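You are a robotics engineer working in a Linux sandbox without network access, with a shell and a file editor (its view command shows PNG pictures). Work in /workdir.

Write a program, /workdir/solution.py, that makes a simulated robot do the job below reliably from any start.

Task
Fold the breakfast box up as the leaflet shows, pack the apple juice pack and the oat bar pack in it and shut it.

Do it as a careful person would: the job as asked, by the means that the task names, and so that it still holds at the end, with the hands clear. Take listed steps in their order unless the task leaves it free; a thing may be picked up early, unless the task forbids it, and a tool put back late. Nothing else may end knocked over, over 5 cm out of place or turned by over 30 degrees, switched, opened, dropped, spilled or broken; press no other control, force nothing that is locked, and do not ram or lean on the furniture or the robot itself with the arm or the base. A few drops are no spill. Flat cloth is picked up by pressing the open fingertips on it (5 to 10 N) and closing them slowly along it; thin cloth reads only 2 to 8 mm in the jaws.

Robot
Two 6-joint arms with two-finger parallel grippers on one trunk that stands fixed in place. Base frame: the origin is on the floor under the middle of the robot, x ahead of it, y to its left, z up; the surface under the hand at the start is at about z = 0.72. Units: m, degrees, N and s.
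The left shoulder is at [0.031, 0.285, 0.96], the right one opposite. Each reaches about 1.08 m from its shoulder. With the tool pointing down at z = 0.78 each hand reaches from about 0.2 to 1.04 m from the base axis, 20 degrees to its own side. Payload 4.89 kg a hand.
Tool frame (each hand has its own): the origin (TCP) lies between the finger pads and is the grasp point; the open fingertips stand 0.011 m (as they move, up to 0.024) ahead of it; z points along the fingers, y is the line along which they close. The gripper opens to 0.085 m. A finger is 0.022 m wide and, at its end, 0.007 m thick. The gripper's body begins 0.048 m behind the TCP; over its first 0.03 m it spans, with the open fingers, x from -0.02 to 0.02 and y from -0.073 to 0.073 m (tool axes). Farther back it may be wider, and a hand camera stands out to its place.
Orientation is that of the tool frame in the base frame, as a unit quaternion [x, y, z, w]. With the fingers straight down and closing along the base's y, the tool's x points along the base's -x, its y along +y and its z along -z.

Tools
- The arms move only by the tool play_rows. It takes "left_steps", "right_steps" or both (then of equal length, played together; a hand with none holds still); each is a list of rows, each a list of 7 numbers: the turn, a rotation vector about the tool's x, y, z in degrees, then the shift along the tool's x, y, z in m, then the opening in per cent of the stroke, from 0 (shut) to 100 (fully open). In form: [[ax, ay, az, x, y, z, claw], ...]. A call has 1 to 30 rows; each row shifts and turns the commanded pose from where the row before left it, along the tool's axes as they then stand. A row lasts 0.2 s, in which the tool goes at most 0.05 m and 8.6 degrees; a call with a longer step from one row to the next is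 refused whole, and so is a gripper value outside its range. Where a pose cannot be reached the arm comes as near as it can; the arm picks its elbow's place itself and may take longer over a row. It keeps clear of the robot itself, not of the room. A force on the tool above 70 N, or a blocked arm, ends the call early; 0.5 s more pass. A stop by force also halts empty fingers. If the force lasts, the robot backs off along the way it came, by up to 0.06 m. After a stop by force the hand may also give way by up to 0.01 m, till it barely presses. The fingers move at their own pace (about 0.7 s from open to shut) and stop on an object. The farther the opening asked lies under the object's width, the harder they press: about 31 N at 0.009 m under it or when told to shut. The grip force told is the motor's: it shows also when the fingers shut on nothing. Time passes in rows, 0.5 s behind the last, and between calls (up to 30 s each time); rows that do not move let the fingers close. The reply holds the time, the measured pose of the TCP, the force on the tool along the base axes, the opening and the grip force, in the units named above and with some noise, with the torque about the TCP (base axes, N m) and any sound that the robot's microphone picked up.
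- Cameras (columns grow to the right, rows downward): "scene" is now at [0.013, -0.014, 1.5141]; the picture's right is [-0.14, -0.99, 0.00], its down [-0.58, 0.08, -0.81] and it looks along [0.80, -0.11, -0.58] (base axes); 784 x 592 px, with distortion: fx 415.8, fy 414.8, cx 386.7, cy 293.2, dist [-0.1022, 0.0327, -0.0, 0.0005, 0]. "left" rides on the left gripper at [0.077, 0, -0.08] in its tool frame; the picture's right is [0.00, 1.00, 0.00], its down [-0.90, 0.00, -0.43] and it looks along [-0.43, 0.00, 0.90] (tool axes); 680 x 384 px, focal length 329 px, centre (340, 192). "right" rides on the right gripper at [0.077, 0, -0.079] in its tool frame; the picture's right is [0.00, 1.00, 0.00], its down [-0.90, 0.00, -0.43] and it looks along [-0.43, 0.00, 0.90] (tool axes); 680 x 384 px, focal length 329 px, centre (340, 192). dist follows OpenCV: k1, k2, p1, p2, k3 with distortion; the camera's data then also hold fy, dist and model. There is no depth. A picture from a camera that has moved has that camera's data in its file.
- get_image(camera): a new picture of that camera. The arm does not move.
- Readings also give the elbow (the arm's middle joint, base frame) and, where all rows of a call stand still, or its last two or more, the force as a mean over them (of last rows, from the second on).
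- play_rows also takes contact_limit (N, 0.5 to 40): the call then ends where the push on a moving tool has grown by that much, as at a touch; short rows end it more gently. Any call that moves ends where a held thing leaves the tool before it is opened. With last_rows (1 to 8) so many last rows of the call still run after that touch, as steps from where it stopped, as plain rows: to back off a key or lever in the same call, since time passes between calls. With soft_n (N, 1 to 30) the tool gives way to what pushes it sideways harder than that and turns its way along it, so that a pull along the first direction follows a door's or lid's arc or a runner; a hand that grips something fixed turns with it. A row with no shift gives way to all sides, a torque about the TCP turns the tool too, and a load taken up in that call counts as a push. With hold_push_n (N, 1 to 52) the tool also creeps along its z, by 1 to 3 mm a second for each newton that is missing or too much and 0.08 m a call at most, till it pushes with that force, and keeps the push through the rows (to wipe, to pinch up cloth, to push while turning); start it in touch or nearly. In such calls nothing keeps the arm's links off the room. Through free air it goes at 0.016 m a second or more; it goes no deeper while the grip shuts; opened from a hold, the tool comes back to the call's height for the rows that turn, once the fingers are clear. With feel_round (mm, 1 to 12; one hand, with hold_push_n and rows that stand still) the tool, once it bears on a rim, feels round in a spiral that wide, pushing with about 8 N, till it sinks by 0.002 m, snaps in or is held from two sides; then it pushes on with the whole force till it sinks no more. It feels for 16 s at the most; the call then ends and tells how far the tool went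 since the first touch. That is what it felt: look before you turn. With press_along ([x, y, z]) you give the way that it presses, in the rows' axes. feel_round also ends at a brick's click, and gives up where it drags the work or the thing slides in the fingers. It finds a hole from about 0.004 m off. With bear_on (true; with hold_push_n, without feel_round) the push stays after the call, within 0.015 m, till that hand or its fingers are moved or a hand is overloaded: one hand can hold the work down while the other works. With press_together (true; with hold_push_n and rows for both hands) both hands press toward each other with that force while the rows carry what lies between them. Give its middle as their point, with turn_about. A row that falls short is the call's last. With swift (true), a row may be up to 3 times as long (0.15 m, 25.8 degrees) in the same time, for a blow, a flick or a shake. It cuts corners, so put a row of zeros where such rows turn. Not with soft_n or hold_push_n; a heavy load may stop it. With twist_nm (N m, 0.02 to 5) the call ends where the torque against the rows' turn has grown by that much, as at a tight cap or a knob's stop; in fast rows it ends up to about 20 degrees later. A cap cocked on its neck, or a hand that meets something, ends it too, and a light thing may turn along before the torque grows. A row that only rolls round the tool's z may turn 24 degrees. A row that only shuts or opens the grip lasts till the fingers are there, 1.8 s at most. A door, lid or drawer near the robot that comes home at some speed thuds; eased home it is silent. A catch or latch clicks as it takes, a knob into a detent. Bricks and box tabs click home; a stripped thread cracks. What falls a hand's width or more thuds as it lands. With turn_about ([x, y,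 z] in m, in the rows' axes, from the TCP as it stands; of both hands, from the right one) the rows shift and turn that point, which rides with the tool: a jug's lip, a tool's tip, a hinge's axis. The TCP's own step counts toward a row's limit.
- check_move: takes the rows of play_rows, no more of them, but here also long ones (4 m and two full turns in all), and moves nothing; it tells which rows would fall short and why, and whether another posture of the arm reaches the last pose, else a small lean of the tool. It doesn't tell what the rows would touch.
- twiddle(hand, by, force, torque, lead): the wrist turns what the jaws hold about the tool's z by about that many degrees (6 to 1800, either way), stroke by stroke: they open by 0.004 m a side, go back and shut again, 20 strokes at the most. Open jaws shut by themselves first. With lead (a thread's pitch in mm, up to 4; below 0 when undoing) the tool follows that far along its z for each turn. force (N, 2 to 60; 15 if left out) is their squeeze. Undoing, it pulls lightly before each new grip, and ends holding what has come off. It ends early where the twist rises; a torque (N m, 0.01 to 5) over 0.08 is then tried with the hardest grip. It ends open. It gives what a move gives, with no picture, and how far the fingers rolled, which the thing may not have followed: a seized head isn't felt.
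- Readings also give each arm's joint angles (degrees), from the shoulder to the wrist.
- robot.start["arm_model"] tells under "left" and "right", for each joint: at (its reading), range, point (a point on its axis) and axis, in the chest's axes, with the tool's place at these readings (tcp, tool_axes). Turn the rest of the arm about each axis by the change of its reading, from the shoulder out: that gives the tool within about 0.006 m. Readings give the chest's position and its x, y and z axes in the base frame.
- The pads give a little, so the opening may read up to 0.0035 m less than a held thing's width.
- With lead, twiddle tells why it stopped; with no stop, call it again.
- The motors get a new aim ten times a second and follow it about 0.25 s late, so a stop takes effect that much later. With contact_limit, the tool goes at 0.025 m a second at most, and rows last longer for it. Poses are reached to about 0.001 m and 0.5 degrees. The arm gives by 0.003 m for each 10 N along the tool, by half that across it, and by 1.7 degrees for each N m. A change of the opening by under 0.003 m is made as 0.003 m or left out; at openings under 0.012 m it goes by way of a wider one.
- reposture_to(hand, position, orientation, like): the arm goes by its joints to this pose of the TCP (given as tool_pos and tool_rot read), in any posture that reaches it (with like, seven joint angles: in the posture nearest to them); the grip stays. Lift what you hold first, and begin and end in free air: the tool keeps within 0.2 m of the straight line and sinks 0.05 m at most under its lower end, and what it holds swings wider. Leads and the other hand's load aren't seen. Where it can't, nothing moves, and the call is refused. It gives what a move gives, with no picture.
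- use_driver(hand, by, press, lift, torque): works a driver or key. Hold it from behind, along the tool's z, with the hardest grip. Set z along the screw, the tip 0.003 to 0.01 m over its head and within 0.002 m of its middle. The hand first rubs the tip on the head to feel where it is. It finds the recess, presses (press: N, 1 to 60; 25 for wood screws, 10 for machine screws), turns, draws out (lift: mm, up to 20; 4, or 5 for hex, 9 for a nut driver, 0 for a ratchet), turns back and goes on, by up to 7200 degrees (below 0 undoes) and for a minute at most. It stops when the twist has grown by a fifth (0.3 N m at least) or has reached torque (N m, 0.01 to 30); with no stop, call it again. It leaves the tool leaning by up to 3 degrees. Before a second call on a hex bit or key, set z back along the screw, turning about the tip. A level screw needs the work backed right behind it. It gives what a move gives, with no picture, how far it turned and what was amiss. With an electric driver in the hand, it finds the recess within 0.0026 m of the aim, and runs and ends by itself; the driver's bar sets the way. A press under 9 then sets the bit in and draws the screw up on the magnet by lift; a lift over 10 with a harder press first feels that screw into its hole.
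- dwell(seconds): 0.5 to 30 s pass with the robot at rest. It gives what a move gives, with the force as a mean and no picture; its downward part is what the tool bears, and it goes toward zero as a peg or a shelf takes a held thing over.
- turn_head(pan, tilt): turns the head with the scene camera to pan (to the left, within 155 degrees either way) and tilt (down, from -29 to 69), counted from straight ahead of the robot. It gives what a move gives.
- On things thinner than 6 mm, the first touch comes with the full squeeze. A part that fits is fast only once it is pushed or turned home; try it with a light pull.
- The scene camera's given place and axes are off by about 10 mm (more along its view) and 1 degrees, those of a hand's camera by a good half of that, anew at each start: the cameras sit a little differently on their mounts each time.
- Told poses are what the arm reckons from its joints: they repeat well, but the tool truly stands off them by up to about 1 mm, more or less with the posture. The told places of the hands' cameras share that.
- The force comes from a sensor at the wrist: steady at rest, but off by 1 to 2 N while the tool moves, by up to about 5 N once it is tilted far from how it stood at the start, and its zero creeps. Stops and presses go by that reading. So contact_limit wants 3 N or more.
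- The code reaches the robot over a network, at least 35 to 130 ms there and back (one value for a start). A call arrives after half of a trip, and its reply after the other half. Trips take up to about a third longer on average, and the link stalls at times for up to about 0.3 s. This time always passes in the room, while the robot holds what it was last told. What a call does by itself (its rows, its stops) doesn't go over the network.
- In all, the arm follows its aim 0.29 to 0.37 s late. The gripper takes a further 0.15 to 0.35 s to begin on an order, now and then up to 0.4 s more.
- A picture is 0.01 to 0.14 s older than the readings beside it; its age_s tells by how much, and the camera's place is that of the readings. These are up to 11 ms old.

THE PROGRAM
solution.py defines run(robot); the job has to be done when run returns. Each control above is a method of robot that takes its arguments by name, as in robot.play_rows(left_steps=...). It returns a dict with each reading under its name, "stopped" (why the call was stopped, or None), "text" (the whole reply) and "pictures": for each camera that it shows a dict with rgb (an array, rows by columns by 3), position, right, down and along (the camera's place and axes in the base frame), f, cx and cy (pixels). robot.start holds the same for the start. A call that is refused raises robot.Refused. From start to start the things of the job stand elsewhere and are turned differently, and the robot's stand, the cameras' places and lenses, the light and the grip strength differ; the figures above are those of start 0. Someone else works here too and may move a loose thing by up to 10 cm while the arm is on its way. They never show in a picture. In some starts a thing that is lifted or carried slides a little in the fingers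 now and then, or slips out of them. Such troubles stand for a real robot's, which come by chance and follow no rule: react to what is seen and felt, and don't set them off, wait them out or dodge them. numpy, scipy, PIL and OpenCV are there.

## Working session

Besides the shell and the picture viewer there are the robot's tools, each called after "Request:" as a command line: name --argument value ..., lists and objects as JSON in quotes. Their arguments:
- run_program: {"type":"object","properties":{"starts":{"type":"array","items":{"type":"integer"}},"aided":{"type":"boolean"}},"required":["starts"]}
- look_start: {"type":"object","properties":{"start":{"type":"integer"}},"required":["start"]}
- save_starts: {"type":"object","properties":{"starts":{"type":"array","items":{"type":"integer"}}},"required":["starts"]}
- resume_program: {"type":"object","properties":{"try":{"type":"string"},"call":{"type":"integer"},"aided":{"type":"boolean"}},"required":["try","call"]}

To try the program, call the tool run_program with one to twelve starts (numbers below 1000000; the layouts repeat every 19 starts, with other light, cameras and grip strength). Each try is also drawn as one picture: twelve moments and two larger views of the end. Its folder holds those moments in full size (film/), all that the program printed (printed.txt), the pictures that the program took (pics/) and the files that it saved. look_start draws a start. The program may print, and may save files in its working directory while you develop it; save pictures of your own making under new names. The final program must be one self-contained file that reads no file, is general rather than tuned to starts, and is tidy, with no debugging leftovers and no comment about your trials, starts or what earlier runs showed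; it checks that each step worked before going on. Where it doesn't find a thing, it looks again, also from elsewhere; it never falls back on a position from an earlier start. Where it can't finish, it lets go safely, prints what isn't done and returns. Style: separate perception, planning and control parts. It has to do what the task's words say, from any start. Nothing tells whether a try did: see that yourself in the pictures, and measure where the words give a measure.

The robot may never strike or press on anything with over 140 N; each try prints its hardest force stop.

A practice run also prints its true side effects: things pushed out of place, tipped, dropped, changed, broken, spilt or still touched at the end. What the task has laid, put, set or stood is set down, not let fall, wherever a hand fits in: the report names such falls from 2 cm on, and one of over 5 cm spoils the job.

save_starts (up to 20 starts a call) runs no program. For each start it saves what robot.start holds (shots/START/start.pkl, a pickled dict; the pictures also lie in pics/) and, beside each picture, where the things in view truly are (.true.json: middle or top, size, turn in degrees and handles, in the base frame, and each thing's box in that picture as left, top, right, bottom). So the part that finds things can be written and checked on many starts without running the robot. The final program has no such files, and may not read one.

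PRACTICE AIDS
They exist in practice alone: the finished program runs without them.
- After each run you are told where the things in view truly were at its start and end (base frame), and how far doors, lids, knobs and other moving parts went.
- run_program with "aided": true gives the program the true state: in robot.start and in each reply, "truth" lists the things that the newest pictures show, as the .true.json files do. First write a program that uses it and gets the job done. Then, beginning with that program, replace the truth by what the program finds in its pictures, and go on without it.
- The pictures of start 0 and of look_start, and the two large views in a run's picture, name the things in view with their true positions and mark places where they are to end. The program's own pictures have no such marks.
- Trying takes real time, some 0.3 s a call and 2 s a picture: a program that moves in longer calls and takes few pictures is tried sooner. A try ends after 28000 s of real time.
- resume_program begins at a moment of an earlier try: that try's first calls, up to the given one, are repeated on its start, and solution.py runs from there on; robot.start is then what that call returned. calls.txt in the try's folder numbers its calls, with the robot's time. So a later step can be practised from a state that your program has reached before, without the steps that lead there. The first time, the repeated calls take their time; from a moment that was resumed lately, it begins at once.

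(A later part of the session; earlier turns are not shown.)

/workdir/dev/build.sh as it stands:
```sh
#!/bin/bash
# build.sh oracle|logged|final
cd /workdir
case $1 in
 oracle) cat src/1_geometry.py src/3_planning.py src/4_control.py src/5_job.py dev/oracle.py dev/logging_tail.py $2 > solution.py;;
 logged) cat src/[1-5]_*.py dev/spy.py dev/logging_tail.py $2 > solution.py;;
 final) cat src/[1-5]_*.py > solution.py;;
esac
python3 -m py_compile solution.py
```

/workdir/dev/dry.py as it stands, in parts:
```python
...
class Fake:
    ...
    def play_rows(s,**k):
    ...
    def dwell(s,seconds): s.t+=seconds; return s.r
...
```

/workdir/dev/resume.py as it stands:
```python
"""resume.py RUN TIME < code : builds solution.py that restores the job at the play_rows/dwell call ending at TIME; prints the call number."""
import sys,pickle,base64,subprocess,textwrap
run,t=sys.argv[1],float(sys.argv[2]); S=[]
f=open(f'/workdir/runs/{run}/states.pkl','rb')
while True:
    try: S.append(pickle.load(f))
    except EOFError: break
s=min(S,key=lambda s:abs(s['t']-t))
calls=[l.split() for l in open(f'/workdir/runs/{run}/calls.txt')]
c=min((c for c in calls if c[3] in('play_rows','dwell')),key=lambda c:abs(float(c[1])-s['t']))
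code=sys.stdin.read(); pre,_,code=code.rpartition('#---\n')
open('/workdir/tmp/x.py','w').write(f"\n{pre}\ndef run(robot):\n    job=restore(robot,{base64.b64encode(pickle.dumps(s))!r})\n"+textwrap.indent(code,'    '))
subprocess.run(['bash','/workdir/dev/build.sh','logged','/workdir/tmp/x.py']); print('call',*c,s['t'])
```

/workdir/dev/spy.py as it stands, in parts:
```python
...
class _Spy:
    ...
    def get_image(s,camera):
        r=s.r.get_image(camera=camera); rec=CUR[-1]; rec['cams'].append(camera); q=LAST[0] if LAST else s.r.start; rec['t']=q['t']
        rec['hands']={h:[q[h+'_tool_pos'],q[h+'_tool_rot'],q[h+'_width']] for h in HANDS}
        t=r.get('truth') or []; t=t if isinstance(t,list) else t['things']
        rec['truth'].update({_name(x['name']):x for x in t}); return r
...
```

Request:
resume_program --try "061_start106" --call 39

```text
start 106: the program ran to its end; ended at 55 s after 69 calls; force stops 0; side effects: none; picture: runs/064_start106/film.png
truly, at the start (base frame, m): breakfast box middle [0.64, -0.018, 0.721], turned -122.0 degrees; apple juice pack middle [0.656, 0.258, 0.736], turned 59.0 degrees; breakfast box inside top [0.643, -0.02, 0.723], turned -122.0 degrees; oat bar pack middle [0.642, -0.334, 0.729], turned -102.0 degrees; breakfast box right lid wing middle [0.739, -0.208, 0.721], turned to 0.0 degrees (shut 90.0, open 0.0); green hopper middle [0.64, 0.365, 0.767], turned -83.0 degrees; breakfast box right back ear middle [0.656, -0.165, 0.721], turned to 0.0 degrees (shut 90.0, open 0.0); breakfast box left front ear middle [0.624, 0.13, 0.721], turned to -0.0 degrees (shut 90.0, open 0.0); hopper lid middle [0.535, 0.35, 0.733], turned -80.0 degrees; breakfast box right inner wall middle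 [0.532, -0.19, 0.721], turned to 0.0 degrees (shut 90.0, open 0.0); breakfast box right wall top middle [0.551, -0.158, 0.721], turned to 0.0 degrees (shut 90.0, open 0.0); breakfast box right outer wall middle [0.572, -0.126, 0.721], turned to -0.0 degrees (shut 90.0, open 0.0); breakfast box lid middle [0.797, -0.117, 0.721], turned to -0.0 degrees (shut 90.0, open 0.0); breakfast box left inner wall middle [0.748, 0.154, 0.721], turned to 0.0 degrees (shut 90.0, open 0.0); breakfast box tuck flap middle [0.871, -0.164, 0.721], turned to -0.0 degrees (shut 90.0, open 0.0); breakfast box left wall top middle [0.728, 0.122, 0.721], turned to 0.0 degrees (shut 90.0, open 0.0)
truly, at the end (base frame, m): breakfast box middle [0.64, -0.018, 0.721], turned -122.0 degrees; apple juice pack middle [0.656, 0.258, 0.736], turned 59.0 degrees; breakfast box inside top [0.643, -0.02, 0.723], turned -122.0 degrees; oat bar pack middle [0.688, -0.308, 0.729], turned -104.0 degrees; breakfast box right lid wing middle [0.739, -0.208, 0.721], turned to 0.0 degrees (shut 90.0, open 0.0); breakfast box right back ear middle [0.656, -0.165, 0.721], turned to 0.0 degrees (shut 90.0, open 0.0); breakfast box right inner wall middle [0.532, -0.19, 0.721], turned to 0.0 degrees (shut 90.0, open 0.0); breakfast box right wall top middle [0.551, -0.158, 0.721], turned to 0.0 degrees (shut 90.0, open 0.0); breakfast box right outer wall middle [0.572, -0.126, 0.721], turned to -0.0 degrees (shut 90.0, open 0.0); breakfast box lid middle [0.797, -0.117, 0.721], turned to -0.0 degrees (shut 90.0, open 0.0); breakfast box tuck flap middle [0.871, -0.164, 0.721], turned to -0.0 degrees (shut 90.0, open 0.0); breakfast box back wall middle [0.719, -0.068, 0.721], turned to -0.0 degrees (shut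 90.0, open 0.0); paddle wheel middle [0.531, 0.453, 0.738], turned 8.0 degrees; hopper lid middle [0.535, 0.35, 0.733], turned -80.0 degrees; green hopper middle [0.64, 0.365, 0.767], turned -83.0 degrees; chute middle [0.63, 0.47, 0.762], turned -85.0 degrees
truly, parts that move: breakfast box right lid wing turns from 90 (shut) to 0 (open) degrees: 0 at the start, 0 to 0 on the way, 0 at the end; breakfast box right back ear turns from 90 (shut) to 0 (open) degrees: 0 at the start, 0 to 0 on the way, 0 at the end; breakfast box left front ear turns from 90 (shut) to 0 (open) degrees: -0 at the start, -0 to -0 on the way, -0 at the end; breakfast box right inner wall turns from 90 (shut) to 0 (open) degrees: 0 at the start, 0 to 0 on the way, 0 at the end; breakfast box right wall top turns from 90 (shut) to 0 (open) degrees: 0 at the start, 0 to 0 on the way, 0 at the end; breakfast box right outer wall turns from 90 (shut) to 0 (open) degrees: -0 at the start, -0 to -0 on the way, -0 at the end; breakfast box lid turns from 90 (shut) to 0 (open) degrees: -0 at the start, -0 to -0 on the way, -0 at the end; breakfast box left inner wall turns from 90 (shut) to 0 (open) degrees: 0 at the start, 0 to 0 on the way, 0 at the end
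gap 140
35.9 0.038 1.8 None
[128, 128, 128, 127, 128, 128, 128, 128, 128, 127, 127, 128, 128, 127]
38.1 0.038 1.5
40.7 0.0376 2.6 None
[126, 127, 126, 127, 126, 127, 126, 126, 127, 127, 127, 126, 126, 127]
42.9 0.0376 2.1
45.6 0.038 1.1 None
[128, 127, 128, 127, 128, 128, 128, 129, 128, 128, 127, 128, 128, 128]
47.9 0.038 1.1
50.8 0.0376 2.8 None
[127, 127, 127, 127, 127, 127, 127, 127, 127, 127, 127, 127, 127, 127]
53.1 0.0376 1.9
```

```bash
cd /workdir/dev && python3 resume.py 061_start106 34.5 <<'E'
A=job.arms; h='right'
def gap():
    p=robot.get_image(camera=h)['pictures'][h]; im=np.asarray(p['rgb']).max(axis=2)[330]; d=np.flatnonzero(im<45)
    return int(d[d>340].min()-d[d<340].max())
for k,w in enumerate((38.4,36.4,36,35.6,35.2,34.6,34)):
    t=robot.play_rows(right_steps=[[0,0,0,0.002,0,0,43/.85]]*1+[[0,0,0,0,0,0,43/.85]]*2)['t']
    r=robot.play_rows(right_steps=[[0,0,0,-0.002,0,0,w/.85]]); print(w,round(r['t']-t,1),r['right_width'],r['right_gripper_force'],r['stopped'],r.get('heard'))
    print([gap() for _ in range(10)])
    r=robot.dwell(seconds=0.5); print('    ',r['right_width'],r['right_gripper_force'],r.get('heard'))
E
```

```text
call 39 34.5 s play_rows 34.5
```

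Request:
resume_program --try "061_start106" --call 39

```text
start 106: the program ran to its end; ended at 67 s after 91 calls; force stops 0; side effects: togo bar is still touched; picture: runs/065_start106/film.png
truly, at the start (base frame, m): breakfast box middle [0.64, -0.018, 0.721], turned -122.0 degrees; apple juice pack middle [0.656, 0.258, 0.736], turned 59.0 degrees; breakfast box inside top [0.643, -0.02, 0.723], turned -122.0 degrees; oat bar pack middle [0.642, -0.334, 0.729], turned -102.0 degrees; breakfast box right lid wing middle [0.739, -0.208, 0.721], turned to 0.0 degrees (shut 90.0, open 0.0); green hopper middle [0.64, 0.365, 0.767], turned -83.0 degrees; breakfast box right back ear middle [0.656, -0.165, 0.721], turned to 0.0 degrees (shut 90.0, open 0.0); breakfast box left front ear middle [0.624, 0.13, 0.721], turned to -0.0 degrees (shut 90.0, open 0.0); hopper lid middle [0.535, 0.35, 0.733], turned -80.0 degrees; breakfast box right inner wall middle [0.532, -0.19, 0.721], turned to 0.0 degrees (shut 90.0, open 0.0); breakfast box right wall top middle [0.551, -0.158, 0.721], turned to 0.0 degrees (shut 90.0, open 0.0); breakfast box right outer wall middle [0.572, -0.126, 0.721], turned to -0.0 degrees (shut 90.0, open 0.0); breakfast box lid middle [0.797, -0.117, 0.721], turned to -0.0 degrees (shut 90.0, open 0.0); breakfast box left inner wall middle [0.748, 0.154, 0.721], turned to 0.0 degrees (shut 90.0, open 0.0); breakfast box tuck flap middle [0.871, -0.164, 0.721], turned to -0.0 degrees (shut 90.0, open 0.0); breakfast box left wall top middle [0.728, 0.122, 0.721], turned to 0.0 degrees (shut 90.0, open 0.0)
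truly, at the end (base frame, m): breakfast box middle [0.64, -0.018, 0.721], turned -122.0 degrees; apple juice pack middle [0.656, 0.258, 0.736], turned 59.0 degrees; breakfast box inside top [0.643, -0.02, 0.723], turned -122.0 degrees; oat bar pack middle [0.688, -0.308, 0.729], turned -105.0 degrees; breakfast box right lid wing middle [0.739, -0.208, 0.721], turned to 0.0 degrees (shut 90.0, open 0.0); breakfast box right back ear middle [0.656, -0.165, 0.721], turned to 0.0 degrees (shut 90.0, open 0.0); breakfast box right inner wall middle [0.532, -0.19, 0.721], turned to 0.0 degrees (shut 90.0, open 0.0); breakfast box right wall top middle [0.551, -0.158, 0.721], turned to 0.0 degrees (shut 90.0, open 0.0); breakfast box right outer wall middle [0.572, -0.126, 0.721], turned to -0.0 degrees (shut 90.0, open 0.0); breakfast box lid middle [0.797, -0.117, 0.721], turned to -0.0 degrees (shut 90.0, open 0.0); breakfast box tuck flap middle [0.871, -0.164, 0.721], turned to -0.0 degrees (shut 90.0, open 0.0); breakfast box back wall middle [0.719, -0.068, 0.721], turned to -0.0 degrees (shut 90.0, open 0.0); paddle wheel middle [0.531, 0.453, 0.738], turned 8.0 degrees; hopper lid middle [0.535, 0.35, 0.733], turned -80.0 degrees; green hopper middle [0.64, 0.365, 0.767], turned -83.0 degrees; chute middle [0.63, 0.47, 0.762], turned -85.0 degrees
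truly, parts that move: breakfast box right lid wing turns from 90 (shut) to 0 (open) degrees: 0 at the start, 0 to 0 on the way, 0 at the end; breakfast box right back ear turns from 90 (shut) to 0 (open) degrees: 0 at the start, 0 to 0 on the way, 0 at the end; breakfast box left front ear turns from 90 (shut) to 0 (open) degrees: -0 at the start, -0 to -0 on the way, -0 at the end; breakfast box right inner wall turns from 90 (shut) to 0 (open) degrees: 0 at the start, 0 to 0 on the way, 0 at the end; breakfast box right wall top turns from 90 (shut) to 0 (open) degrees: 0 at the start, 0 to 0 on the way, 0 at the end; breakfast box right outer wall turns from 90 (shut) to 0 (open) degrees: -0 at the start, -0 to -0 on the way, -0 at the end; breakfast box lid turns from 90 (shut) to 0 (open) degrees: -0 at the start, -0 to -0 on the way, -0 at the end; breakfast box left inner wall turns from 90 (shut) to 0 (open) degrees: 0 at the start, 0 to 0 on the way, 0 at the end
38.4 1.4 0.0384 0.0 None None
[131, 131, 131, 131, 130, 131, 131, 130, 130, 130]
     0.0384 0.8 None
36.4 1.5 0.0372 3.0 None None
[126, 126, 126, 126, 125, 126, 126, 126, 126, 126]
     0.0372 2.6 None
36 1.5 0.0372 2.9 None None
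[125, 125, 125, 126, 125, 125, 126, 126, 125, 125]
     0.0372 3.0 None
35.6 1.5 0.0372 3.0 None None
[125, 126, 125, 125, 125, 125, 125, 125, 125, 125]
     0.0372 3.5 None
35.2 1.5 0.0369 6.1 None None
[123, 123, 124, 124, 123, 123, 123, 124, 124, 124]
     0.0369 6.1 None
34.6 1.5 0.0364 6.8 None None
[123, 123, 122, 123, 123, 123, 123, 123, 123, 123]
     0.0364 6.8 None
34 1.5 0.0364 7.1 None None
[122, 122, 122, 122, 123, 123, 122, 122, 122, 123]
     0.0364 7.4 None
```

```bash
cd /workdir/dev && python3 resume.py 061_start106 34.5 <<'E'
A=job.arms; h='right'
def gap():
    p=robot.get_image(camera=h)['pictures'][h]; im=np.asarray(p['rgb']).max(axis=2)[330]; d=np.flatnonzero(im<45)
    return int(d[d>340].min()-d[d<340].max())
def sq(w,pre=0):
    r=robot.play_rows(right_steps=[[0,0,0,0,0,0,w/.85]]*4)
    ev=r['stopped'] or r['right_width']>0.0395
    print(w,r['t'],r['right_width'],r['right_gripper_force'],r.get('heard'),[gap() for _ in range(8)] if ev else '',r['text'][:600] if ev else '')
sq(37.0)
rng=np.random.default_rng(0); last=0
for k in range(24):
    a=rng.uniform(-4,4)
    robot.play_rows(right_steps=[[0,0,0,0,0,0,43/.85]]*2+[[0,0,a-last,0,0,0,43/.85]]); last=a
    sq(37.0)
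E
```

```text
call 39 34.5 s play_rows 34.5
```

Request:
resume_program --try "061_start106" --call 39

```text
start 106: the program ran to its end; ended at 120 s after 65 calls; force stops 0; side effects: none; picture: runs/066_start106/film.png
truly, at the start (base frame, m): breakfast box middle [0.64, -0.018, 0.721], turned -122.0 degrees; apple juice pack middle [0.656, 0.258, 0.736], turned 59.0 degrees; breakfast box inside top [0.643, -0.02, 0.723], turned -122.0 degrees; oat bar pack middle [0.642, -0.334, 0.729], turned -102.0 degrees; breakfast box right lid wing middle [0.739, -0.208, 0.721], turned to 0.0 degrees (shut 90.0, open 0.0); green hopper middle [0.64, 0.365, 0.767], turned -83.0 degrees; breakfast box right back ear middle [0.656, -0.165, 0.721], turned to 0.0 degrees (shut 90.0, open 0.0); breakfast box left front ear middle [0.624, 0.13, 0.721], turned to -0.0 degrees (shut 90.0, open 0.0); hopper lid middle [0.535, 0.35, 0.733], turned -80.0 degrees; breakfast box right inner wall middle [0.532, -0.19, 0.721], turned to 0.0 degrees (shut 90.0, open 0.0); breakfast box right wall top middle [0.551, -0.158, 0.721], turned to 0.0 degrees (shut 90.0, open 0.0); breakfast box right outer wall middle [0.572, -0.126, 0.721], turned to -0.0 degrees (shut 90.0, open 0.0); breakfast box lid middle [0.797, -0.117, 0.721], turned to -0.0 degrees (shut 90.0, open 0.0); breakfast box left inner wall middle [0.748, 0.154, 0.721], turned to 0.0 degrees (shut 90.0, open 0.0); breakfast box tuck flap middle [0.871, -0.164, 0.721], turned to -0.0 degrees (shut 90.0, open 0.0); breakfast box left wall top middle [0.728, 0.122, 0.721], turned to 0.0 degrees (shut 90.0, open 0.0)
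truly, at the end (base frame, m): breakfast box middle [0.64, -0.018, 0.721], turned -122.0 degrees; apple juice pack middle [0.656, 0.258, 0.736], turned 59.0 degrees; breakfast box inside top [0.643, -0.02, 0.723], turned -122.0 degrees; oat bar pack middle [0.688, -0.308, 0.729], turned -104.0 degrees; breakfast box right lid wing middle [0.739, -0.208, 0.721], turned to 0.0 degrees (shut 90.0, open 0.0); breakfast box right back ear middle [0.656, -0.165, 0.721], turned to 0.0 degrees (shut 90.0, open 0.0); breakfast box right inner wall middle [0.532, -0.19, 0.721], turned to 0.0 degrees (shut 90.0, open 0.0); breakfast box right wall top middle [0.551, -0.158, 0.721], turned to 0.0 degrees (shut 90.0, open 0.0); breakfast box right outer wall middle [0.572, -0.126, 0.721], turned to -0.0 degrees (shut 90.0, open 0.0); breakfast box lid middle [0.797, -0.117, 0.721], turned to -0.0 degrees (shut 90.0, open 0.0); breakfast box tuck flap middle [0.871, -0.164, 0.721], turned to -0.0 degrees (shut 90.0, open 0.0); breakfast box back wall middle [0.719, -0.068, 0.721], turned to -0.0 degrees (shut 90.0, open 0.0); paddle wheel middle [0.531, 0.453, 0.738], turned 8.0 degrees; hopper lid middle [0.535, 0.35, 0.733], turned -80.0 degrees; green hopper middle [0.64, 0.365, 0.767], turned -83.0 degrees; chute middle [0.63, 0.47, 0.762], turned -85.0 degrees
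truly, parts that move: breakfast box right lid wing turns from 90 (shut) to 0 (open) degrees: 0 at the start, 0 to 0 on the way, 0 at the end; breakfast box right back ear turns from 90 (shut) to 0 (open) degrees: 0 at the start, 0 to 0 on the way, 0 at the end; breakfast box left front ear turns from 90 (shut) to 0 (open) degrees: -0 at the start, -0 to -0 on the way, -0 at the end; breakfast box right inner wall turns from 90 (shut) to 0 (open) degrees: 0 at the start, 0 to 0 on the way, 0 at the end; breakfast box right wall top turns from 90 (shut) to 0 (open) degrees: 0 at the start, 0 to 0 on the way, 0 at the end; breakfast box right outer wall turns from 90 (shut) to 0 (open) degrees: -0 at the start, -0 to -0 on the way, -0 at the end; breakfast box lid turns from 90 (shut) to 0 (open) degrees: -0 at the start, -0 to -0 on the way, -0 at the end; breakfast box left inner wall turns from 90 (shut) to 0 (open) degrees: 0 at the start, 0 to 0 on the way, 0 at the end
37.0 36.5 0.0472 0.1 None [162, 161, 129, 129, 128, 128, 128, 128] t: 36.5
left_tool_pos: [0.4684, 0.3796, 0.9912]
left_tool_rot: [-0.004, 1.0, 0.002, 0.0]
left_wrist_force: [-0.4, -0.4, -0.4]
left_mean force: [-0.26, -0.39, -0.29]
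left_moment: [0.08, -0.03, 0.0]
left_width: 0.0853
left_gripper_force: 0.0
left_joint angles: [-13.2, -10.3, 0.0, 122.0, 111.7, 90.2, -12.8]
left_elbow: [-0.0122, 0.3959, 1.3781]
right_tool_pos: [0.6885, -0.3084, 0.748]
right_tool_rot: [-0.611, 0.792, -0.001, -0.001]
right_wrist_force: [-0.4, 0.2, 0.6]
right_mean force: [-0.33, 0.11, 0.75]
right_moment: [-0.03, -0.05, 0.0]
right_width: 0.0472
right_gripper_force: 0.1
right_joint an
37.0 41.0 0.0384 0.1 None [131, 131, 131, 131, 131, 131, 131, 131] t: 41.0
left_tool_pos: [0.4684, 0.3796, 0.9912]
left_tool_rot: [-0.004, 1.0, 0.002, 0.0]
left_wrist_force: [-0.3, -0.3, -0.3]
left_mean force: [-0.27, -0.4, -0.25]
left_moment: [0.06, -0.03, 0.01]
left_width: 0.0853
left_gripper_force: 0.1
left_joint angles: [-13.2, -10.3, 0.0, 122.0, 111.7, 90.2, -12.8]
left_elbow: [-0.0122, 0.3959, 1.3781]
right_tool_pos: [0.6887, -0.3084, 0.7486]
right_tool_rot: [-0.604, 0.797, -0.001, -0.001]
right_wrist_force: [0.1, 0.5, 0.7]
right_mean force: [-0.07, 0.31, 0.78]
right_moment: [-0.08, 0.0, 0.0]
right_width: 0.0384
right_gripper_force: 0.1
right_joint angl
37.0 45.0 0.0376 0.3 None  
37.0 48.3 0.0369 4.0 None  
37.0 51.6 0.0376 0.4 None  
37.0 55.0 0.0376 0.5 None  
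37.0 58.3 0.0376 2.0 None  
37.0 61.6 0.0372 0.1 None  
37.0 64.9 0.0372 0.2 None  
37.0 68.6 0.0372 0.2 None  
37.0 72.2 0.0376 1.3 None  
37.0 75.7 0.0376 0.0 None  
37.0 79.2 0.0372 1.9 None  
37.0 82.7 0.0376 2.1 None  
37.0 86.5 0.0376 0.6 None  
37.0 90.0 0.0376 0.2 None  
37.0 93.3 0.0376 0.1 None  
37.0 96.4 0.0376 0.0 None  
37.0 99.8 0.0369 0.0 None  
37.0 102.9 0.0369 0.6 None  
37.0 106.4 0.0369 0.1 None  
37.0 109.5 0.0372 1.2 None  
37.0 113.1 0.0372 0.1 None  
37.0 116.2 0.0372 0.0 None  
37.0 119.7 0.0372 0.0 None
```

```bash
cd /workdir && grep "held thing" runs/05[0-9]*/log.txt runs/061*/log.txt | sed 's/_play3:1911<//; s/e=\[[^]]*\]//; s/F=\[[^]]*\]//; s/(.* hand).*//; s/log.txt//; s/<[a-z_]*:[0-9]*//' | cut -c6-140 | awk '{$1=$1};1' | grep -v "n=24 w=3[23]"; grep -A3 "283.2 " runs/061_start105/log.txt | cut -c1-150;  grep -A2 "454.2 " runs/061_start105/log.txt | cut -c1-150
```

```text
052_start16/: 400.4 pick_up:1095 r n=4 w=37.6 g=0.0 stopped in row 4
053_start16/: 46.9 run:1316<<module>:74 r n=4 w=39.3 g=0.0 stopped in row 4
053_start17/: 41.3 run:1316<<module>:74 r n=4 w=39.3 g=0.1 stopped in row 4
053_start17/: 99.9 run:1316<<module>:74 l n=4 w=45.5 g=2.2 stopped in row 4
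055_start1/: 272.8 fold_side_wall:1059 l n=24 w=36.0 g=0.2 stopped in row 24
055_start1/: 309.9 fold_side_wall:1047 r n=13 w=0.0 g=18.4 stopped in row 5
055_start1/: 345.1 fold_side_wall:1059 r n=24 w=54.4 g=2.1 stopped in row 17
055_start18/: 242.0 fold_side_wall:1059 l n=24 w=36.4 g=5.6 stopped in row 23
055_start18/: 243.9 fold_side_wall:1059 l n=2 w=33.1 g=3.1 stopped in row 2
055_start4/: 537.6 shut_lid:1217 r n=19 w=41.6 g=1.0 stopped in row 12
055_start9/: 256.3 fold_side_wall:1059 l n=24 w=34.0 g=2.2 stopped in row 24
055_start9/: 328.2 press_tabs_home:1072 r n=10 w=9.6 g=3.7 click, click stopped in row 5
059_start19/: 31.1 pick_up:1669 l n=2 w=46.8 g=1.7 stopped in row 2
059_start19/: 523.1 fold_flap:1801 r n=13 w=2.8 g=38.5 stopped in row 13
059_start26/: 321.0 fold_side_wall:1629 r n=24 w=38.5 g=1.9 stopped in row 23
059_start26/: 322.8 fold_side_wall:1629 r n=2 w=33.1 g=1.4 stopped in row 2
059_start26/: 432.2 set_down:1707 l n=3 w=46.8 g=2.0 stopped in row 3
061_start100/: 448.6 set_down:1726 l n=5 w=46.9 g=2.0 stopped in row 5
061_start101/: 251.3 fold_side_wall:1640 l n=24 w=36.4 g=1.4 stopped in row 23
061_start101/: 416.5 pick_up:1687 l n=2 w=46.8 g=2.2 stopped in row 2
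061_start103/: 261.6 fold_side_wall:1641 l n=12 w=14.5 g=3.2 stopped in row 12
061_start105/: 283.2 fold_side_wall:1641 l n=12 w=23.8 g=0.1 stopped in row 12
061_start105/: 454.2 set_down:1726 l n=5 w=46.0 g=7.1 stopped in row 1
061_start105/: 527.2 fold_flap:1817 r n=3 w=37.8 g=0.1 stopped in row 3
061_start106/: 36.5 squeeze:1715 r n=4 w=47.2 g=0.0 stopped in row 4
061_start106/: 308.3 fold_side_wall:1641 l n=12 w=13.2 g=0.8 stopped in row 12
061_start106/: 378.4 fold_side_wall:1641 r n=12 w=13.6 g=0.0 stopped in row 12
061_start108/: 256.6 fold_side_wall:1641 l n=12 w=13.6 g=0.8 stopped in row 12
061_start108/: 372.3 squeeze:1715 r n=4 w=37.6 g=0.0 stopped in row 4
061_start108/: 388.6 squeeze:1715 r n=4 w=37.2 g=0.2 stopped in row 4
061_start113/: 432.9 pick_up:1687 l n=2 w=46.8 g=1.9 stopped in row 2
   283.2 _play3:1911<fold_side_wall:1641 l n=12 e=[-0.7  1.  -0.3] F=[-0.9, -0.9, 0.6] w=23.8 g=0.1  stopped in row 12 (left hand): the held thing lef
   284.6 _play3:1911<fold_side_wall:1641 l n=1 e=[-0.4  0.1  0.3] F=[-3.1, -1.1, -0.3] w=14.0 g=2.2  
   286.5 _play3:1911<press_tabs_home:1655 l n=3 e=[0.2 0.1 0.1] F=[-1.6, -0.9, 2.4] w=9.4 g=6.6  
   288.2 _play3:1911<press_tabs_home:1662 l n=5 e=[ 1.  -0.1  4.5] F=[-1.1, 0.7, 12.0] w=9.7 g=7.6 click, click 
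   454.2 _play3:1911<set_down:1726 l n=5 e=[0.4 0.2 7.4] F=[-0.4, -0.3, -0.8] w=46.0 g=7.1  stopped in row 1 (left hand): the held thing left the tool
   455.8 _play3:1911<set_down:1726 l n=5 e=[0.5 0.7 3.3] F=[0.2, 1.1, 7.5] w=46.0 g=7.6  
   457.9 _play3:1911<set_down:1727 l n=4 e=[0.6 0.6 3.2] F=[0.1, -0.5, 0.7] w=51.9 g=0.1  
```

```bash
cd /workdir; ls; ls dev src; wc -l src/*; cat dev/build.sh
```

```text
__pycache__
build
dev
pics
runs
shots
solution.py
src
start0
tmp
dev:
__pycache__
build.sh
cmp.py
dry.py
ed.py
env.py
ev_box.py
ev_cal.py
ev_edge.py
ev_in.py
ev_pack.py
lib.py
logging_tail.py
looks.py
model.py
mont.py
oracle.py
ph.py
replay.py
resume.py
smoke.py
spy.py
surveyed.py
t1.py
t2.py
t3.py
t4.py
t5.py
t6.py
tail_survey.py
x1.py
x2.py

src:
1_geometry.py
2_perception.py
3_planning.py
4_control.py
5_job.py
  207 src/1_geometry.py
  498 src/2_perception.py
  549 src/3_planning.py
  108 src/4_control.py
  484 src/5_job.py
 1846 total
#!/bin/bash
# build.sh oracle|logged|final
cd /workdir
case $1 in
 oracle) cat src/1_geometry.py src/3_planning.py src/4_control.py src/5_job.py dev/oracle.py dev/logging_tail.py $2 > solution.py;;
 logged) cat src/[1-5]_*.py dev/spy.py dev/logging_tail.py $2 > solution.py;;
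 final) cat src/[1-5]_*.py > solution.py;;
esac
python3 -m py_compile solution.py
```

```bash
cd /workdir; cat src/5_job.py
```

```text
# ======================================================================================
# The job
# ======================================================================================

SET_TIME = 5            # a crease has to be held this long to take its set
LID_LEAN = -33          # the lid bends back over the hand that folds the back wall


class Job:
    """Does the steps in the leaflet's order and looks at the box after each."""

    def __init__(self, robot):
        self.arms = Arms(robot)
        self.eyes = Eyes(robot)
        self.box = None
        self.edge = None
        self.holder = None

    def steps(self):
        return [('finding the blank', self.survey),
                ('making room for the work', self.make_room),
                ('folding the back wall', self.fold_back_wall),
                ('folding the front wall', self.fold_front_wall),
                ('folding the ears in', self.fold_ears),
                ('folding the side walls', self.fold_side_walls),
                ('packing the oat bar', self.pack_bar),
                ('packing the apple juice', self.pack_juice),
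                ('folding the wings of the lid', self.fold_wings),
                ('shutting the lid', self.shut_lid)]

    # ---- Moving and looking in the box's frame

    def go(self, hand, *poses, **options):
        return self.go_both({hand: poses}, **options)

    def go_both(self, paths, **options):
        return self.arms.move_both({hand: [self.box.frame.place(pose) for pose in poses]
                                    for hand, poses in paths.items()}, **options)

    def look(self, folds=None, unsure=()):
        """Finds the box anew, given the folds just made; tells whether it stood where expected."""
        expected = self.box.folded(folds or {})
        found = self.eyes.locate(expected, unsure) or self.eyes.locate(expected, unsure)
        if found is None:
            raise Trouble('the box is not to be seen')
        self.box = expected.at(found.frame).folded({crease: found.angles[crease] for crease in folds or {}})
        distance, swing = expected.frame.offset_to(found.frame)
        return distance < 0.006 and abs(swing) < 3

    def reach(self, paths):
        """Takes hands to poses near the box, and anew if the box has been moved meanwhile."""
        for _ in range(3):
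            self.go_both(paths)
            if self.look():
                return
            paths = {hand: poses[-1:] for hand, poses in paths.items()}
        raise Trouble('the box does not stay in place')

    def park(self):
        self.arms.move_both({hand: way_to_park(hand, self.arms.aim[hand]) for hand in HANDS})
        self.holder = None

    def confirm(self, crease, low, high=180):
        if not low <= self.box.angles[crease] <= high:
            raise Trouble(f'the {crease} stands at {self.box.angles[crease]:.0f} degrees')

    # ---- Holding and sliding the box

    def hold_down(self, hand, hold, force=25):
        self.go(hand, on_floor(*hold, 0.012))
        self.go(hand, on_floor(*hold, 0.0015), step=0.004)
        self.bear_on(hand, force)
        self.holder = hand

    def bear_on(self, hand, force):
        self.arms.press(hand, force)
        if self.arms.force(hand) < force / 2:
            raise Trouble('the hand finds no hold on the box')

    def let_go(self, hand, height=0.03):
        opening = self.arms.aim[hand].opening
        self.arms.rise(hand, height, opening + 0.005 if opening else 0.0)

    def slide(self, holds, goal):
        """Presses fingertips on the card and takes it along over the table."""
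        self.go_both({hand: [on_floor(*hold, 0.015)] for hand, hold in holds.items()})
        self.go_both({hand: [on_floor(*hold)] for hand, hold in holds.items()}, step=0.004)
        frames = slide_frames(self.box.frame, goal)
        self.arms.move_both({hand: [frame.place(on_floor(*hold)) for frame in frames]
                             for hand, hold in holds.items()})
        self.arms.move_both({hand: [frames[-1].place(on_floor(*hold, 0.04))] for hand, hold in holds.items()})
        self.box = self.box.at(goal)
        self.look()

    def stands_at(self, goal, tolerance, swing_tolerance):
        distance, swing = self.box.frame.offset_to(goal)
        return distance < tolerance and abs(swing) < swing_tolerance

    def drag_blank(self, goal):
        for _ in range(9):
            if self.stands_at(goal, 0.003, 1):
                return
            stage = drag_stage(self.box.frame, goal)
            holds = drag_holds(self.box.frame, stage, self.edge)
            self.go_both({hand: [on_floor(*hold, 0.05)] for hand, hold in holds.items()})
            if self.look():
                self.slide(holds, stage)
        raise Trouble("the blank does not come to the table's edge")

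    def shove(self, hand, goal, tolerance=0.004):
        """Slides the box by its floor, with a hand that is over it."""
        for _ in range(5):
            if self.stands_at(goal, tolerance, 2.5):
                return
            self.slide({hand: middle_hold(SIDE[hand])}, goal)
        raise Trouble('the box does not slide to its place')

    def hold_at(self, place, hand, hold):
        """The hand takes the box over, brings it to a place and holds it down there."""
        side = SIDE[hand]
        if self.holder == hand:
            self.let_go(hand)
        else:
            self.let_go(HAND[-side], 0.1)
            self.go(HAND[-side], standby(-side))
            self.reach({hand: [standby(side), on_floor(*middle_hold(side), 0.1)]})
        if not self.stands_at(place, 0.004, 2.5):
            self.go(hand, on_floor(*middle_hold(side), 0.04))
            self.shove(hand, place)
        self.go(hand, on_floor(*hold, 0.035))
        self.hold_down(hand, hold)
        self.look()

    # ---- Getting ready

    def survey(self):
        """Finds the blank, calibrates the cameras on it and finds the table's edge."""
        self.park()
        self.box = self.eyes.find_blank()
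        for poses in zip(*(survey_poses(hand, self.box.frame.origin) for hand in HANDS)):
            self.arms.move_both({hand: [pose] for hand, pose in zip(HANDS, poses)})
            self.box = self.eyes.calibrate(self.box)
        self.edge = self.eyes.find_edge() or self.search(0.4, self.eyes.find_edge, "table's edge")
        self.park()

    def search(self, x, find, name):
        """Looks for a thing with the hands' cameras, from several places over the table."""
        self.park()
        for poses in search_poses(x):
            self.arms.move_both(poses)
            found = find()
            if found:
                self.park()
                return found
        raise Trouble(f'the {name} is not to be seen')

    def make_room(self):
        """Chooses where to work, and puts a pack aside if it lies where the blank or the hands have to go."""
        packs = [self.find_pack(pack) for pack in (BAR, JUICE)]
        clutter = self.eyes.find_clutter(self.edge, self.box, packs)
        self.edge = best_station(self.edge, clutter)
        area = work_area(self.box.frame, self.edge)
        for lying in packs:
            if clearance(lying, area) < 0.012:
                self.put_aside(lying, area, clutter)

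    # ---- Front and back wall

    def fold_back_wall(self):
        for _ in range(3):
            self.drag_blank(self.edge.moved(0, ROCKING_DEPTH))
            if self.get_under_lid():
                break
        else:
            raise Trouble('no finger gets under the lid')
        self.let_go('left')
        self.go('left', on_floor(*BACK_WALL_HOLD, 0.025))
        self.hold_down('left', BACK_WALL_HOLD)
        self.look()
        self.go('right', *back_wall_raising(), step=0.03)
        self.overfold(1, back_wall_pose, 162, 163.5)
        self.go('right', *back_wall_leaving())
        self.look({'back wall': 90, 'lid': LID_LEAN, 'left back ear': -40, 'right back ear': -38},
                  ['back wall', 'lid'])
        self.confirm('back wall', 75)

    def get_under_lid(self):
        """Rocks the blank on the table's edge to get a finger under its far end, and bends that end up."""
        self.go_both({'left': [on_floor(*ROCKING_HOLD, 0.04)],
                      'right': [at_tip((0.13, 0.1, 0.12), ACROSS), BESIDE_FLAP]})
        if not self.look():
            return False
        self.hold_down('left', ROCKING_HOLD, 12)
        self.rock(22, 12)
        self.go('right', UNDER_FLAP)
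        self.rock(-22, 25)
        self.go('right', *(under_lid(angle) for angle in (25, 38, 50, 65, 80)), step=0.03)
        self.arms.wait(3)
        self.go('right', *(under_lid(angle) for angle in (65, 50, 35)))
        self.look({'back wall': 38, 'lid': 3}, ['back wall'])
        if self.box.angles['back wall'] > 15:
            return True
        self.let_go('left', 0.06)
        self.look({'back wall': 0, 'lid': 0})
        return False

    def rock(self, angle, force):
        start = self.edge.take_in(self.arms.aim['left'])
        poses = [self.edge.place(swung(start, np.zeros(3), rx(angle * step / 6))) for step in range(1, 7)]
        self.arms.move('left', *poses, hold_push_n=force, bear_on=True)

    def overfold(self, end, pose_at, angle, goal):
        """Bends a wall on until the hand, which gives under the load, truly holds it at an angle."""
        for _ in range(6):
            self.go('right', pose_at(angle), step=0.004, settle=1)
            reached = wall_angle_at(end, self.box.frame.take_in(self.arms.measured('right')))
            if reached > goal - 1 or self.arms.force('right') > 40:
                break
            angle += min(goal - reached, 6)
        self.arms.wait(SET_TIME)

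    def fold_front_wall(self):
        self.hold_at(front_wall_place(self.edge), 'left', FRONT_WALL_HOLD)
        self.go('right', *front_wall_raising(), step=0.03)
        self.overfold(-1, front_wall_pose, 160, 158)
        self.go('right', *front_wall_leaving())
        self.look({'front wall': 90, 'left front ear': -37, 'right front ear': -37}, ['front wall'])
        self.confirm('front wall', 75)

    # ---- Ears and side walls

    def fold_ears(self):
        for side in (-1, 1):
            self.hold_at(front_wall_place(self.edge), HAND[side], middle_hold(side))
            self.fold_ear_pair(HAND[-side])

    def fold_ear_pair(self, hand):
        side = SIDE[hand]
        for end in (-1, 1):
            self.go(hand, *ear_folding(side, end), step=0.03)
            self.arms.wait(SET_TIME)
            self.go(hand, *ear_leaving(side, end))
        self.go(hand, standby(side))
        ears = [f'{hand} {name} ear' for name in END.values()]
        self.look(dict.fromkeys(ears, 88), ears)
        for ear in ears:
            self.confirm(ear, 60)

    def fold_side_walls(self):
        for side in (1, -1):
            self.hold_at(self.edge.moved(0, FOLDING_DEPTH), HAND[side], side_wall_hold(side))
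            self.fold_side_wall(HAND[-side])
        self.box = self.box.locked(['front wall', 'back wall'])
        self.let_go('left')
        self.go('left', on_floor(*middle_hold(-1), 0.04))
        self.shove('left', packing_place(self.edge), 0.012)
        self.park()

    def fold_side_wall(self, hand):
        side = SIDE[hand]
        for end in (1, -1):
            way, upright = wall_righting(side, end)
            self.go(hand, *way)
            self.go(hand, upright, step=0.004, settle=1)
            self.go(hand, way[-1], step=0.006)
            self.go(hand, *way[::-1])
        dive = side_wall_dive(side)
        self.go(hand, dive[0])
        self.look()
        self.go(hand, dive[1])
        if not self.go(hand, *dive[2:], step=0.005, contact_limit=10):
            raise Trouble('no finger gets under the side wall')
        self.arms.clicks = 0
        self.go(hand, *side_wall_lifting(side), step=0.02, settle=2)
        self.go(hand, *(side_wall_raised(side, angle) for angle in (70, 80, 90)), step=0.015)
        self.go(hand, *side_wall_rolling(side), step=0.01, swing=5)
        self.go(hand, *side_wall_closing(side), step=0.002, settle=2)
        self.press_tabs_home(hand)
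        self.arms.rise(hand, 0.1)
        self.go(hand, standby(side))
        parts = [f'{hand} {part}' for part in ('outer wall', 'wall top', 'inner wall', 'front ear', 'back ear')]
        self.look(dict.fromkeys(parts, 90), parts[:1])
        self.confirm(parts[0], 75)
        self.box = self.box.locked(parts)

    def press_tabs_home(self, hand):
        """Pinches the double wall shut and pushes it down until its tabs click into the floor."""
        side = SIDE[hand]
        for first, height in ((0.008, 0.0255), (0.0, 0.016), (0.0, 0.016)):
            for opening in np.arange(first, -0.001, -0.004):
                self.go(hand, side_wall_pinch(side, height, opening), step=0.004, settle=2)
                if self.arms.measured(hand).opening < DOUBLE_WALL + 0.0003:
                    break
            for _ in range(9):
                lack = (38 if self.arms.clicks else 50) - self.arms.force(hand)
                if lack < 4:
                    break
                self.arms.rise(hand, -0.0003 * lack, step=0.003)
            self.arms.relax(hand)
            self.arms.set_opening(hand, 0.0255)
            if self.arms.clicks:
                return
        raise Trouble(f'the tabs of the {hand} wall do not click home')

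    # ---- Packs

    def find_pack(self, pack):
        return (self.eyes.find_pack(pack, self.box, ['scene'])
                or self.search(self.edge.x, lambda: self.eyes.find_pack(pack, self.box, HANDS), pack.name))

    def holds_pack(self, hand):
        if self.eyes.sees_held(hand):
            return True
        self.arms.wait(0.5)
        return self.arms.grip_force(hand) > 0.8

    def pick_up(self, lying):
        hand = 'left' if lying.frame.y > self.box.frame.y else 'right'
        for _ in range(6):
            grip = self.straddle(hand, lying)
            if grip and self.squeeze(grip):
                self.eyes.memorise(hand, grip.lying)
                self.arms.move(hand, grip.pose(0.015, grip.shut), step=0.01)
                self.arms.move(hand, grip.pose(0.04, grip.shut), step=0.02)
                if self.holds_pack(hand):
                    return grip
            self.arms.set_opening(hand, Grip(hand, lying).wide)
            self.arms.rise(hand, TABLE_Z + 0.19 - self.arms.aim[hand].position[2])
            seen = self.eyes.find_pack(lying.pack, self.box, [hand])
            if seen is None:
                self.park()
            lying = seen or self.find_pack(lying.pack)
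        raise Trouble(f'the {lying.pack.name} cannot be picked up')

    def straddle(self, hand, lying):
        """Lowers the open fingers round a pack, watching that it stays where it is."""
        for height, leeway, options in ((0.16, 0.03, {}), (0.07, 0.015, {}), (0.03, 0.008, {}),
                                        (0, 0.006, dict(step=0.005, contact_limit=5))):
            grip = Grip(hand, lying)
            arrived = self.arms.move(hand, grip.pose(height, grip.wide), **options)
            lying = self.eyes.find_pack(lying.pack, self.box, [hand])
            if not arrived or lying is None or grip.frame.offset_to(lying.frame)[0] > leeway:
                return None
        return grip

    def squeeze(self, grip):
        """Closes the fingers no further than it takes for them to bear on the pack."""
        for squeeze in SQUEEZES:
            grip.shut = grip.lying.width - squeeze
            self.arms.set_opening(grip.hand, grip.loose)
            self.arms.set_opening(grip.hand, grip.shut)
            if self.arms.grip_force(grip.hand) > 0.55:
                return True
        return False

    def set_down(self, grip, frame, point, yaw=0.0, lean=0.0):
        """Lowers the pack to a point of a frame and draws the fingers out."""
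        def over(height):
            return frame.place(grip.carrying(vec(*point) + (0, 0, height), yaw, lean))

        self.arms.move(grip.hand, over(0.01), step=0.03)
        self.arms.move(grip.hand, over(0.0005), step=0.003, settle=1)
        self.arms.set_opening(grip.hand, grip.loose)
        self.arms.rise(grip.hand, 0.02, step=0.01)

    def put_aside(self, lying, area, clutter):
        for _ in range(4):
            grip = self.pick_up(lying)
            place = spare_place(grip.lying.at(grip.frame), self.edge, area, clutter)
            self.arms.move(grip.hand, place.place(grip.carrying((0, 0, 0.03))), step=0.03)
            self.set_down(grip, place, (0, 0, 0))
            self.park()
            lying = self.find_pack(lying.pack)
            if clearance(lying, area) > 0.002:
                return
        raise Trouble(f'the {lying.pack.name} stays in the way')

    def put_in_box(self, pack):
        """Gives the hand that is then over the box, and how the pack lies in it."""
        y, lean = PLACE_IN_BOX[pack]
        for _ in range(4):
            grip = self.pick_up(self.find_pack(pack))
            self.look()
            self.reach({grip.hand: way_into_box(grip, self.box)})
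            if self.holds_pack(grip.hand):
                yaw = 90 - SIDE[grip.hand] * 90
                self.go(grip.hand, grip.carrying((0, y, 0.075), yaw, lean))
                self.set_down(grip, self.box.frame, (0, y, CARD), yaw, lean)
                self.go(grip.hand, grip.carrying((0, -0.015, 0.095), yaw, lean)._replace(opening=grip.loose), step=0.02)
            lying = self.eyes.find_pack(pack, self.box, [grip.hand])
            if lying and lies_in(lying, self.box):
                return grip.hand, lying
            self.park()
        raise Trouble(f'the {pack.name} keeps slipping out of the fingers')

    def pack_bar(self):
        """The bar goes to the back wall, which leaves room for the fingers that bring the juice."""
        hand, _ = self.put_in_box(BAR)
        self.go(hand, bar_pusher(-0.033, 0.09), bar_pusher(-0.033, 0.009), step=0.03)
        self.go(hand, bar_pusher(0.01, 0.009), step=0.005)
        self.go(hand, bar_pusher(-0.005, 0.012), bar_pusher(-0.02, 0.11))
        self.park()

    def pack_juice(self):
        self.put_in_box(JUICE)
        self.park()

    # ---- Lid

    def fold_wings(self):
        self.look()
        for hand in ('right', 'left'):
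            side = SIDE[hand]
            other, lid = HAND[-side], self.lid_lean()
            ready = lid_pinch(-side, lid, 0.038, 0.05)
            self.reach({other: [beside(ready, -side), ready], hand: wing_approach(side, lid)})
            self.go(other, lid_pinch(-side, lid, 0.038), step=0.015)
            self.arms.set_opening(other, 0.0)
            self.go(hand, *wing_folding(side, lid), step=0.03)
            self.arms.wait(SET_TIME)
            self.go(hand, *wing_leaving(side, lid))
            self.arms.set_opening(other, 0.038)
            self.go(other, ready, beside(ready, -side))
            self.look({f'{hand} wing': 91, 'lid': lid}, [f'{hand} wing'])
            self.confirm(f'{hand} wing', 75)

    def lid_lean(self):
        return self.box.angles['back wall'] + self.box.angles['lid'] - 90

    def shut_lid(self):
        lid = self.lid_lean()
        ready = flap_pinch(lid, 0, 0.038, 0.06)
        self.reach({'left': [on_rim(-1, 0.1), on_rim(-1, 0.03)], 'right': [beside(ready, 1), ready]})
        self.go('left', on_rim(-1, 0.015))
        self.go('left', on_rim(-1, 0.002), step=0.004)
        self.bear_on('left', 15)
        self.look()
        self.fold_flap(lid)
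        self.go('right', *lid_approach(lid), step=0.03)
        self.go('right', *lid_lowering(lid), step=0.012, swing=5)
        self.go('right', *flap_tucking(), step=0.012, swing=5)
        self.go('right', *lid_pressing(), step=0.012, swing=5)
        self.arms.wait(8)
        self.arms.rise('right', 0.06, step=0.01)
        self.let_go('left')
        self.park()
        self.arms.wait(3)
        self.look({'lid': 90, 'flap': 90}, ['lid'])
        self.confirm('lid', 80)

    def fold_flap(self, lid):
        rest = SET_SHARE * FLAP_FOLD
        self.go('right', flap_pinch(lid, 0, 0.038), step=0.02)
        self.arms.set_opening('right', 0.0)
        self.go('right', *(flap_pinch(lid, angle, 0.0) for angle in np.linspace(0, FLAP_FOLD, 14)[1:]))
        self.arms.wait(SET_TIME)
        self.go('right', *(flap_pinch(lid, angle, 0.0) for angle in np.linspace(FLAP_FOLD, rest, 7)[1:]))
        self.arms.set_opening('right', 0.038)
        self.go('right', flap_pinch(lid, rest, 0.038, 0.06))
        self.look({'flap': rest}, ['flap'])
        self.confirm('flap', 35)

    def withdraw(self):
        """Lets go of whatever is held and takes the hands up and away."""
        for hand in HANDS:
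            self.let_go(hand)
        self.park()


def run(robot):
    job = Job(robot)
    steps = job.steps()
    for number, (name, step) in enumerate(steps):
        try:
            step()
        except (Trouble, robot.Refused) as trouble:
            print(f'Gave up while {name}: {trouble}.')
            print('Not done:', ', '.join(name for name, _ in steps[number:]) + '.')
            with suppress(Trouble, robot.Refused):
                job.withdraw()
            return
    print('The box is folded, packed and shut.')
```

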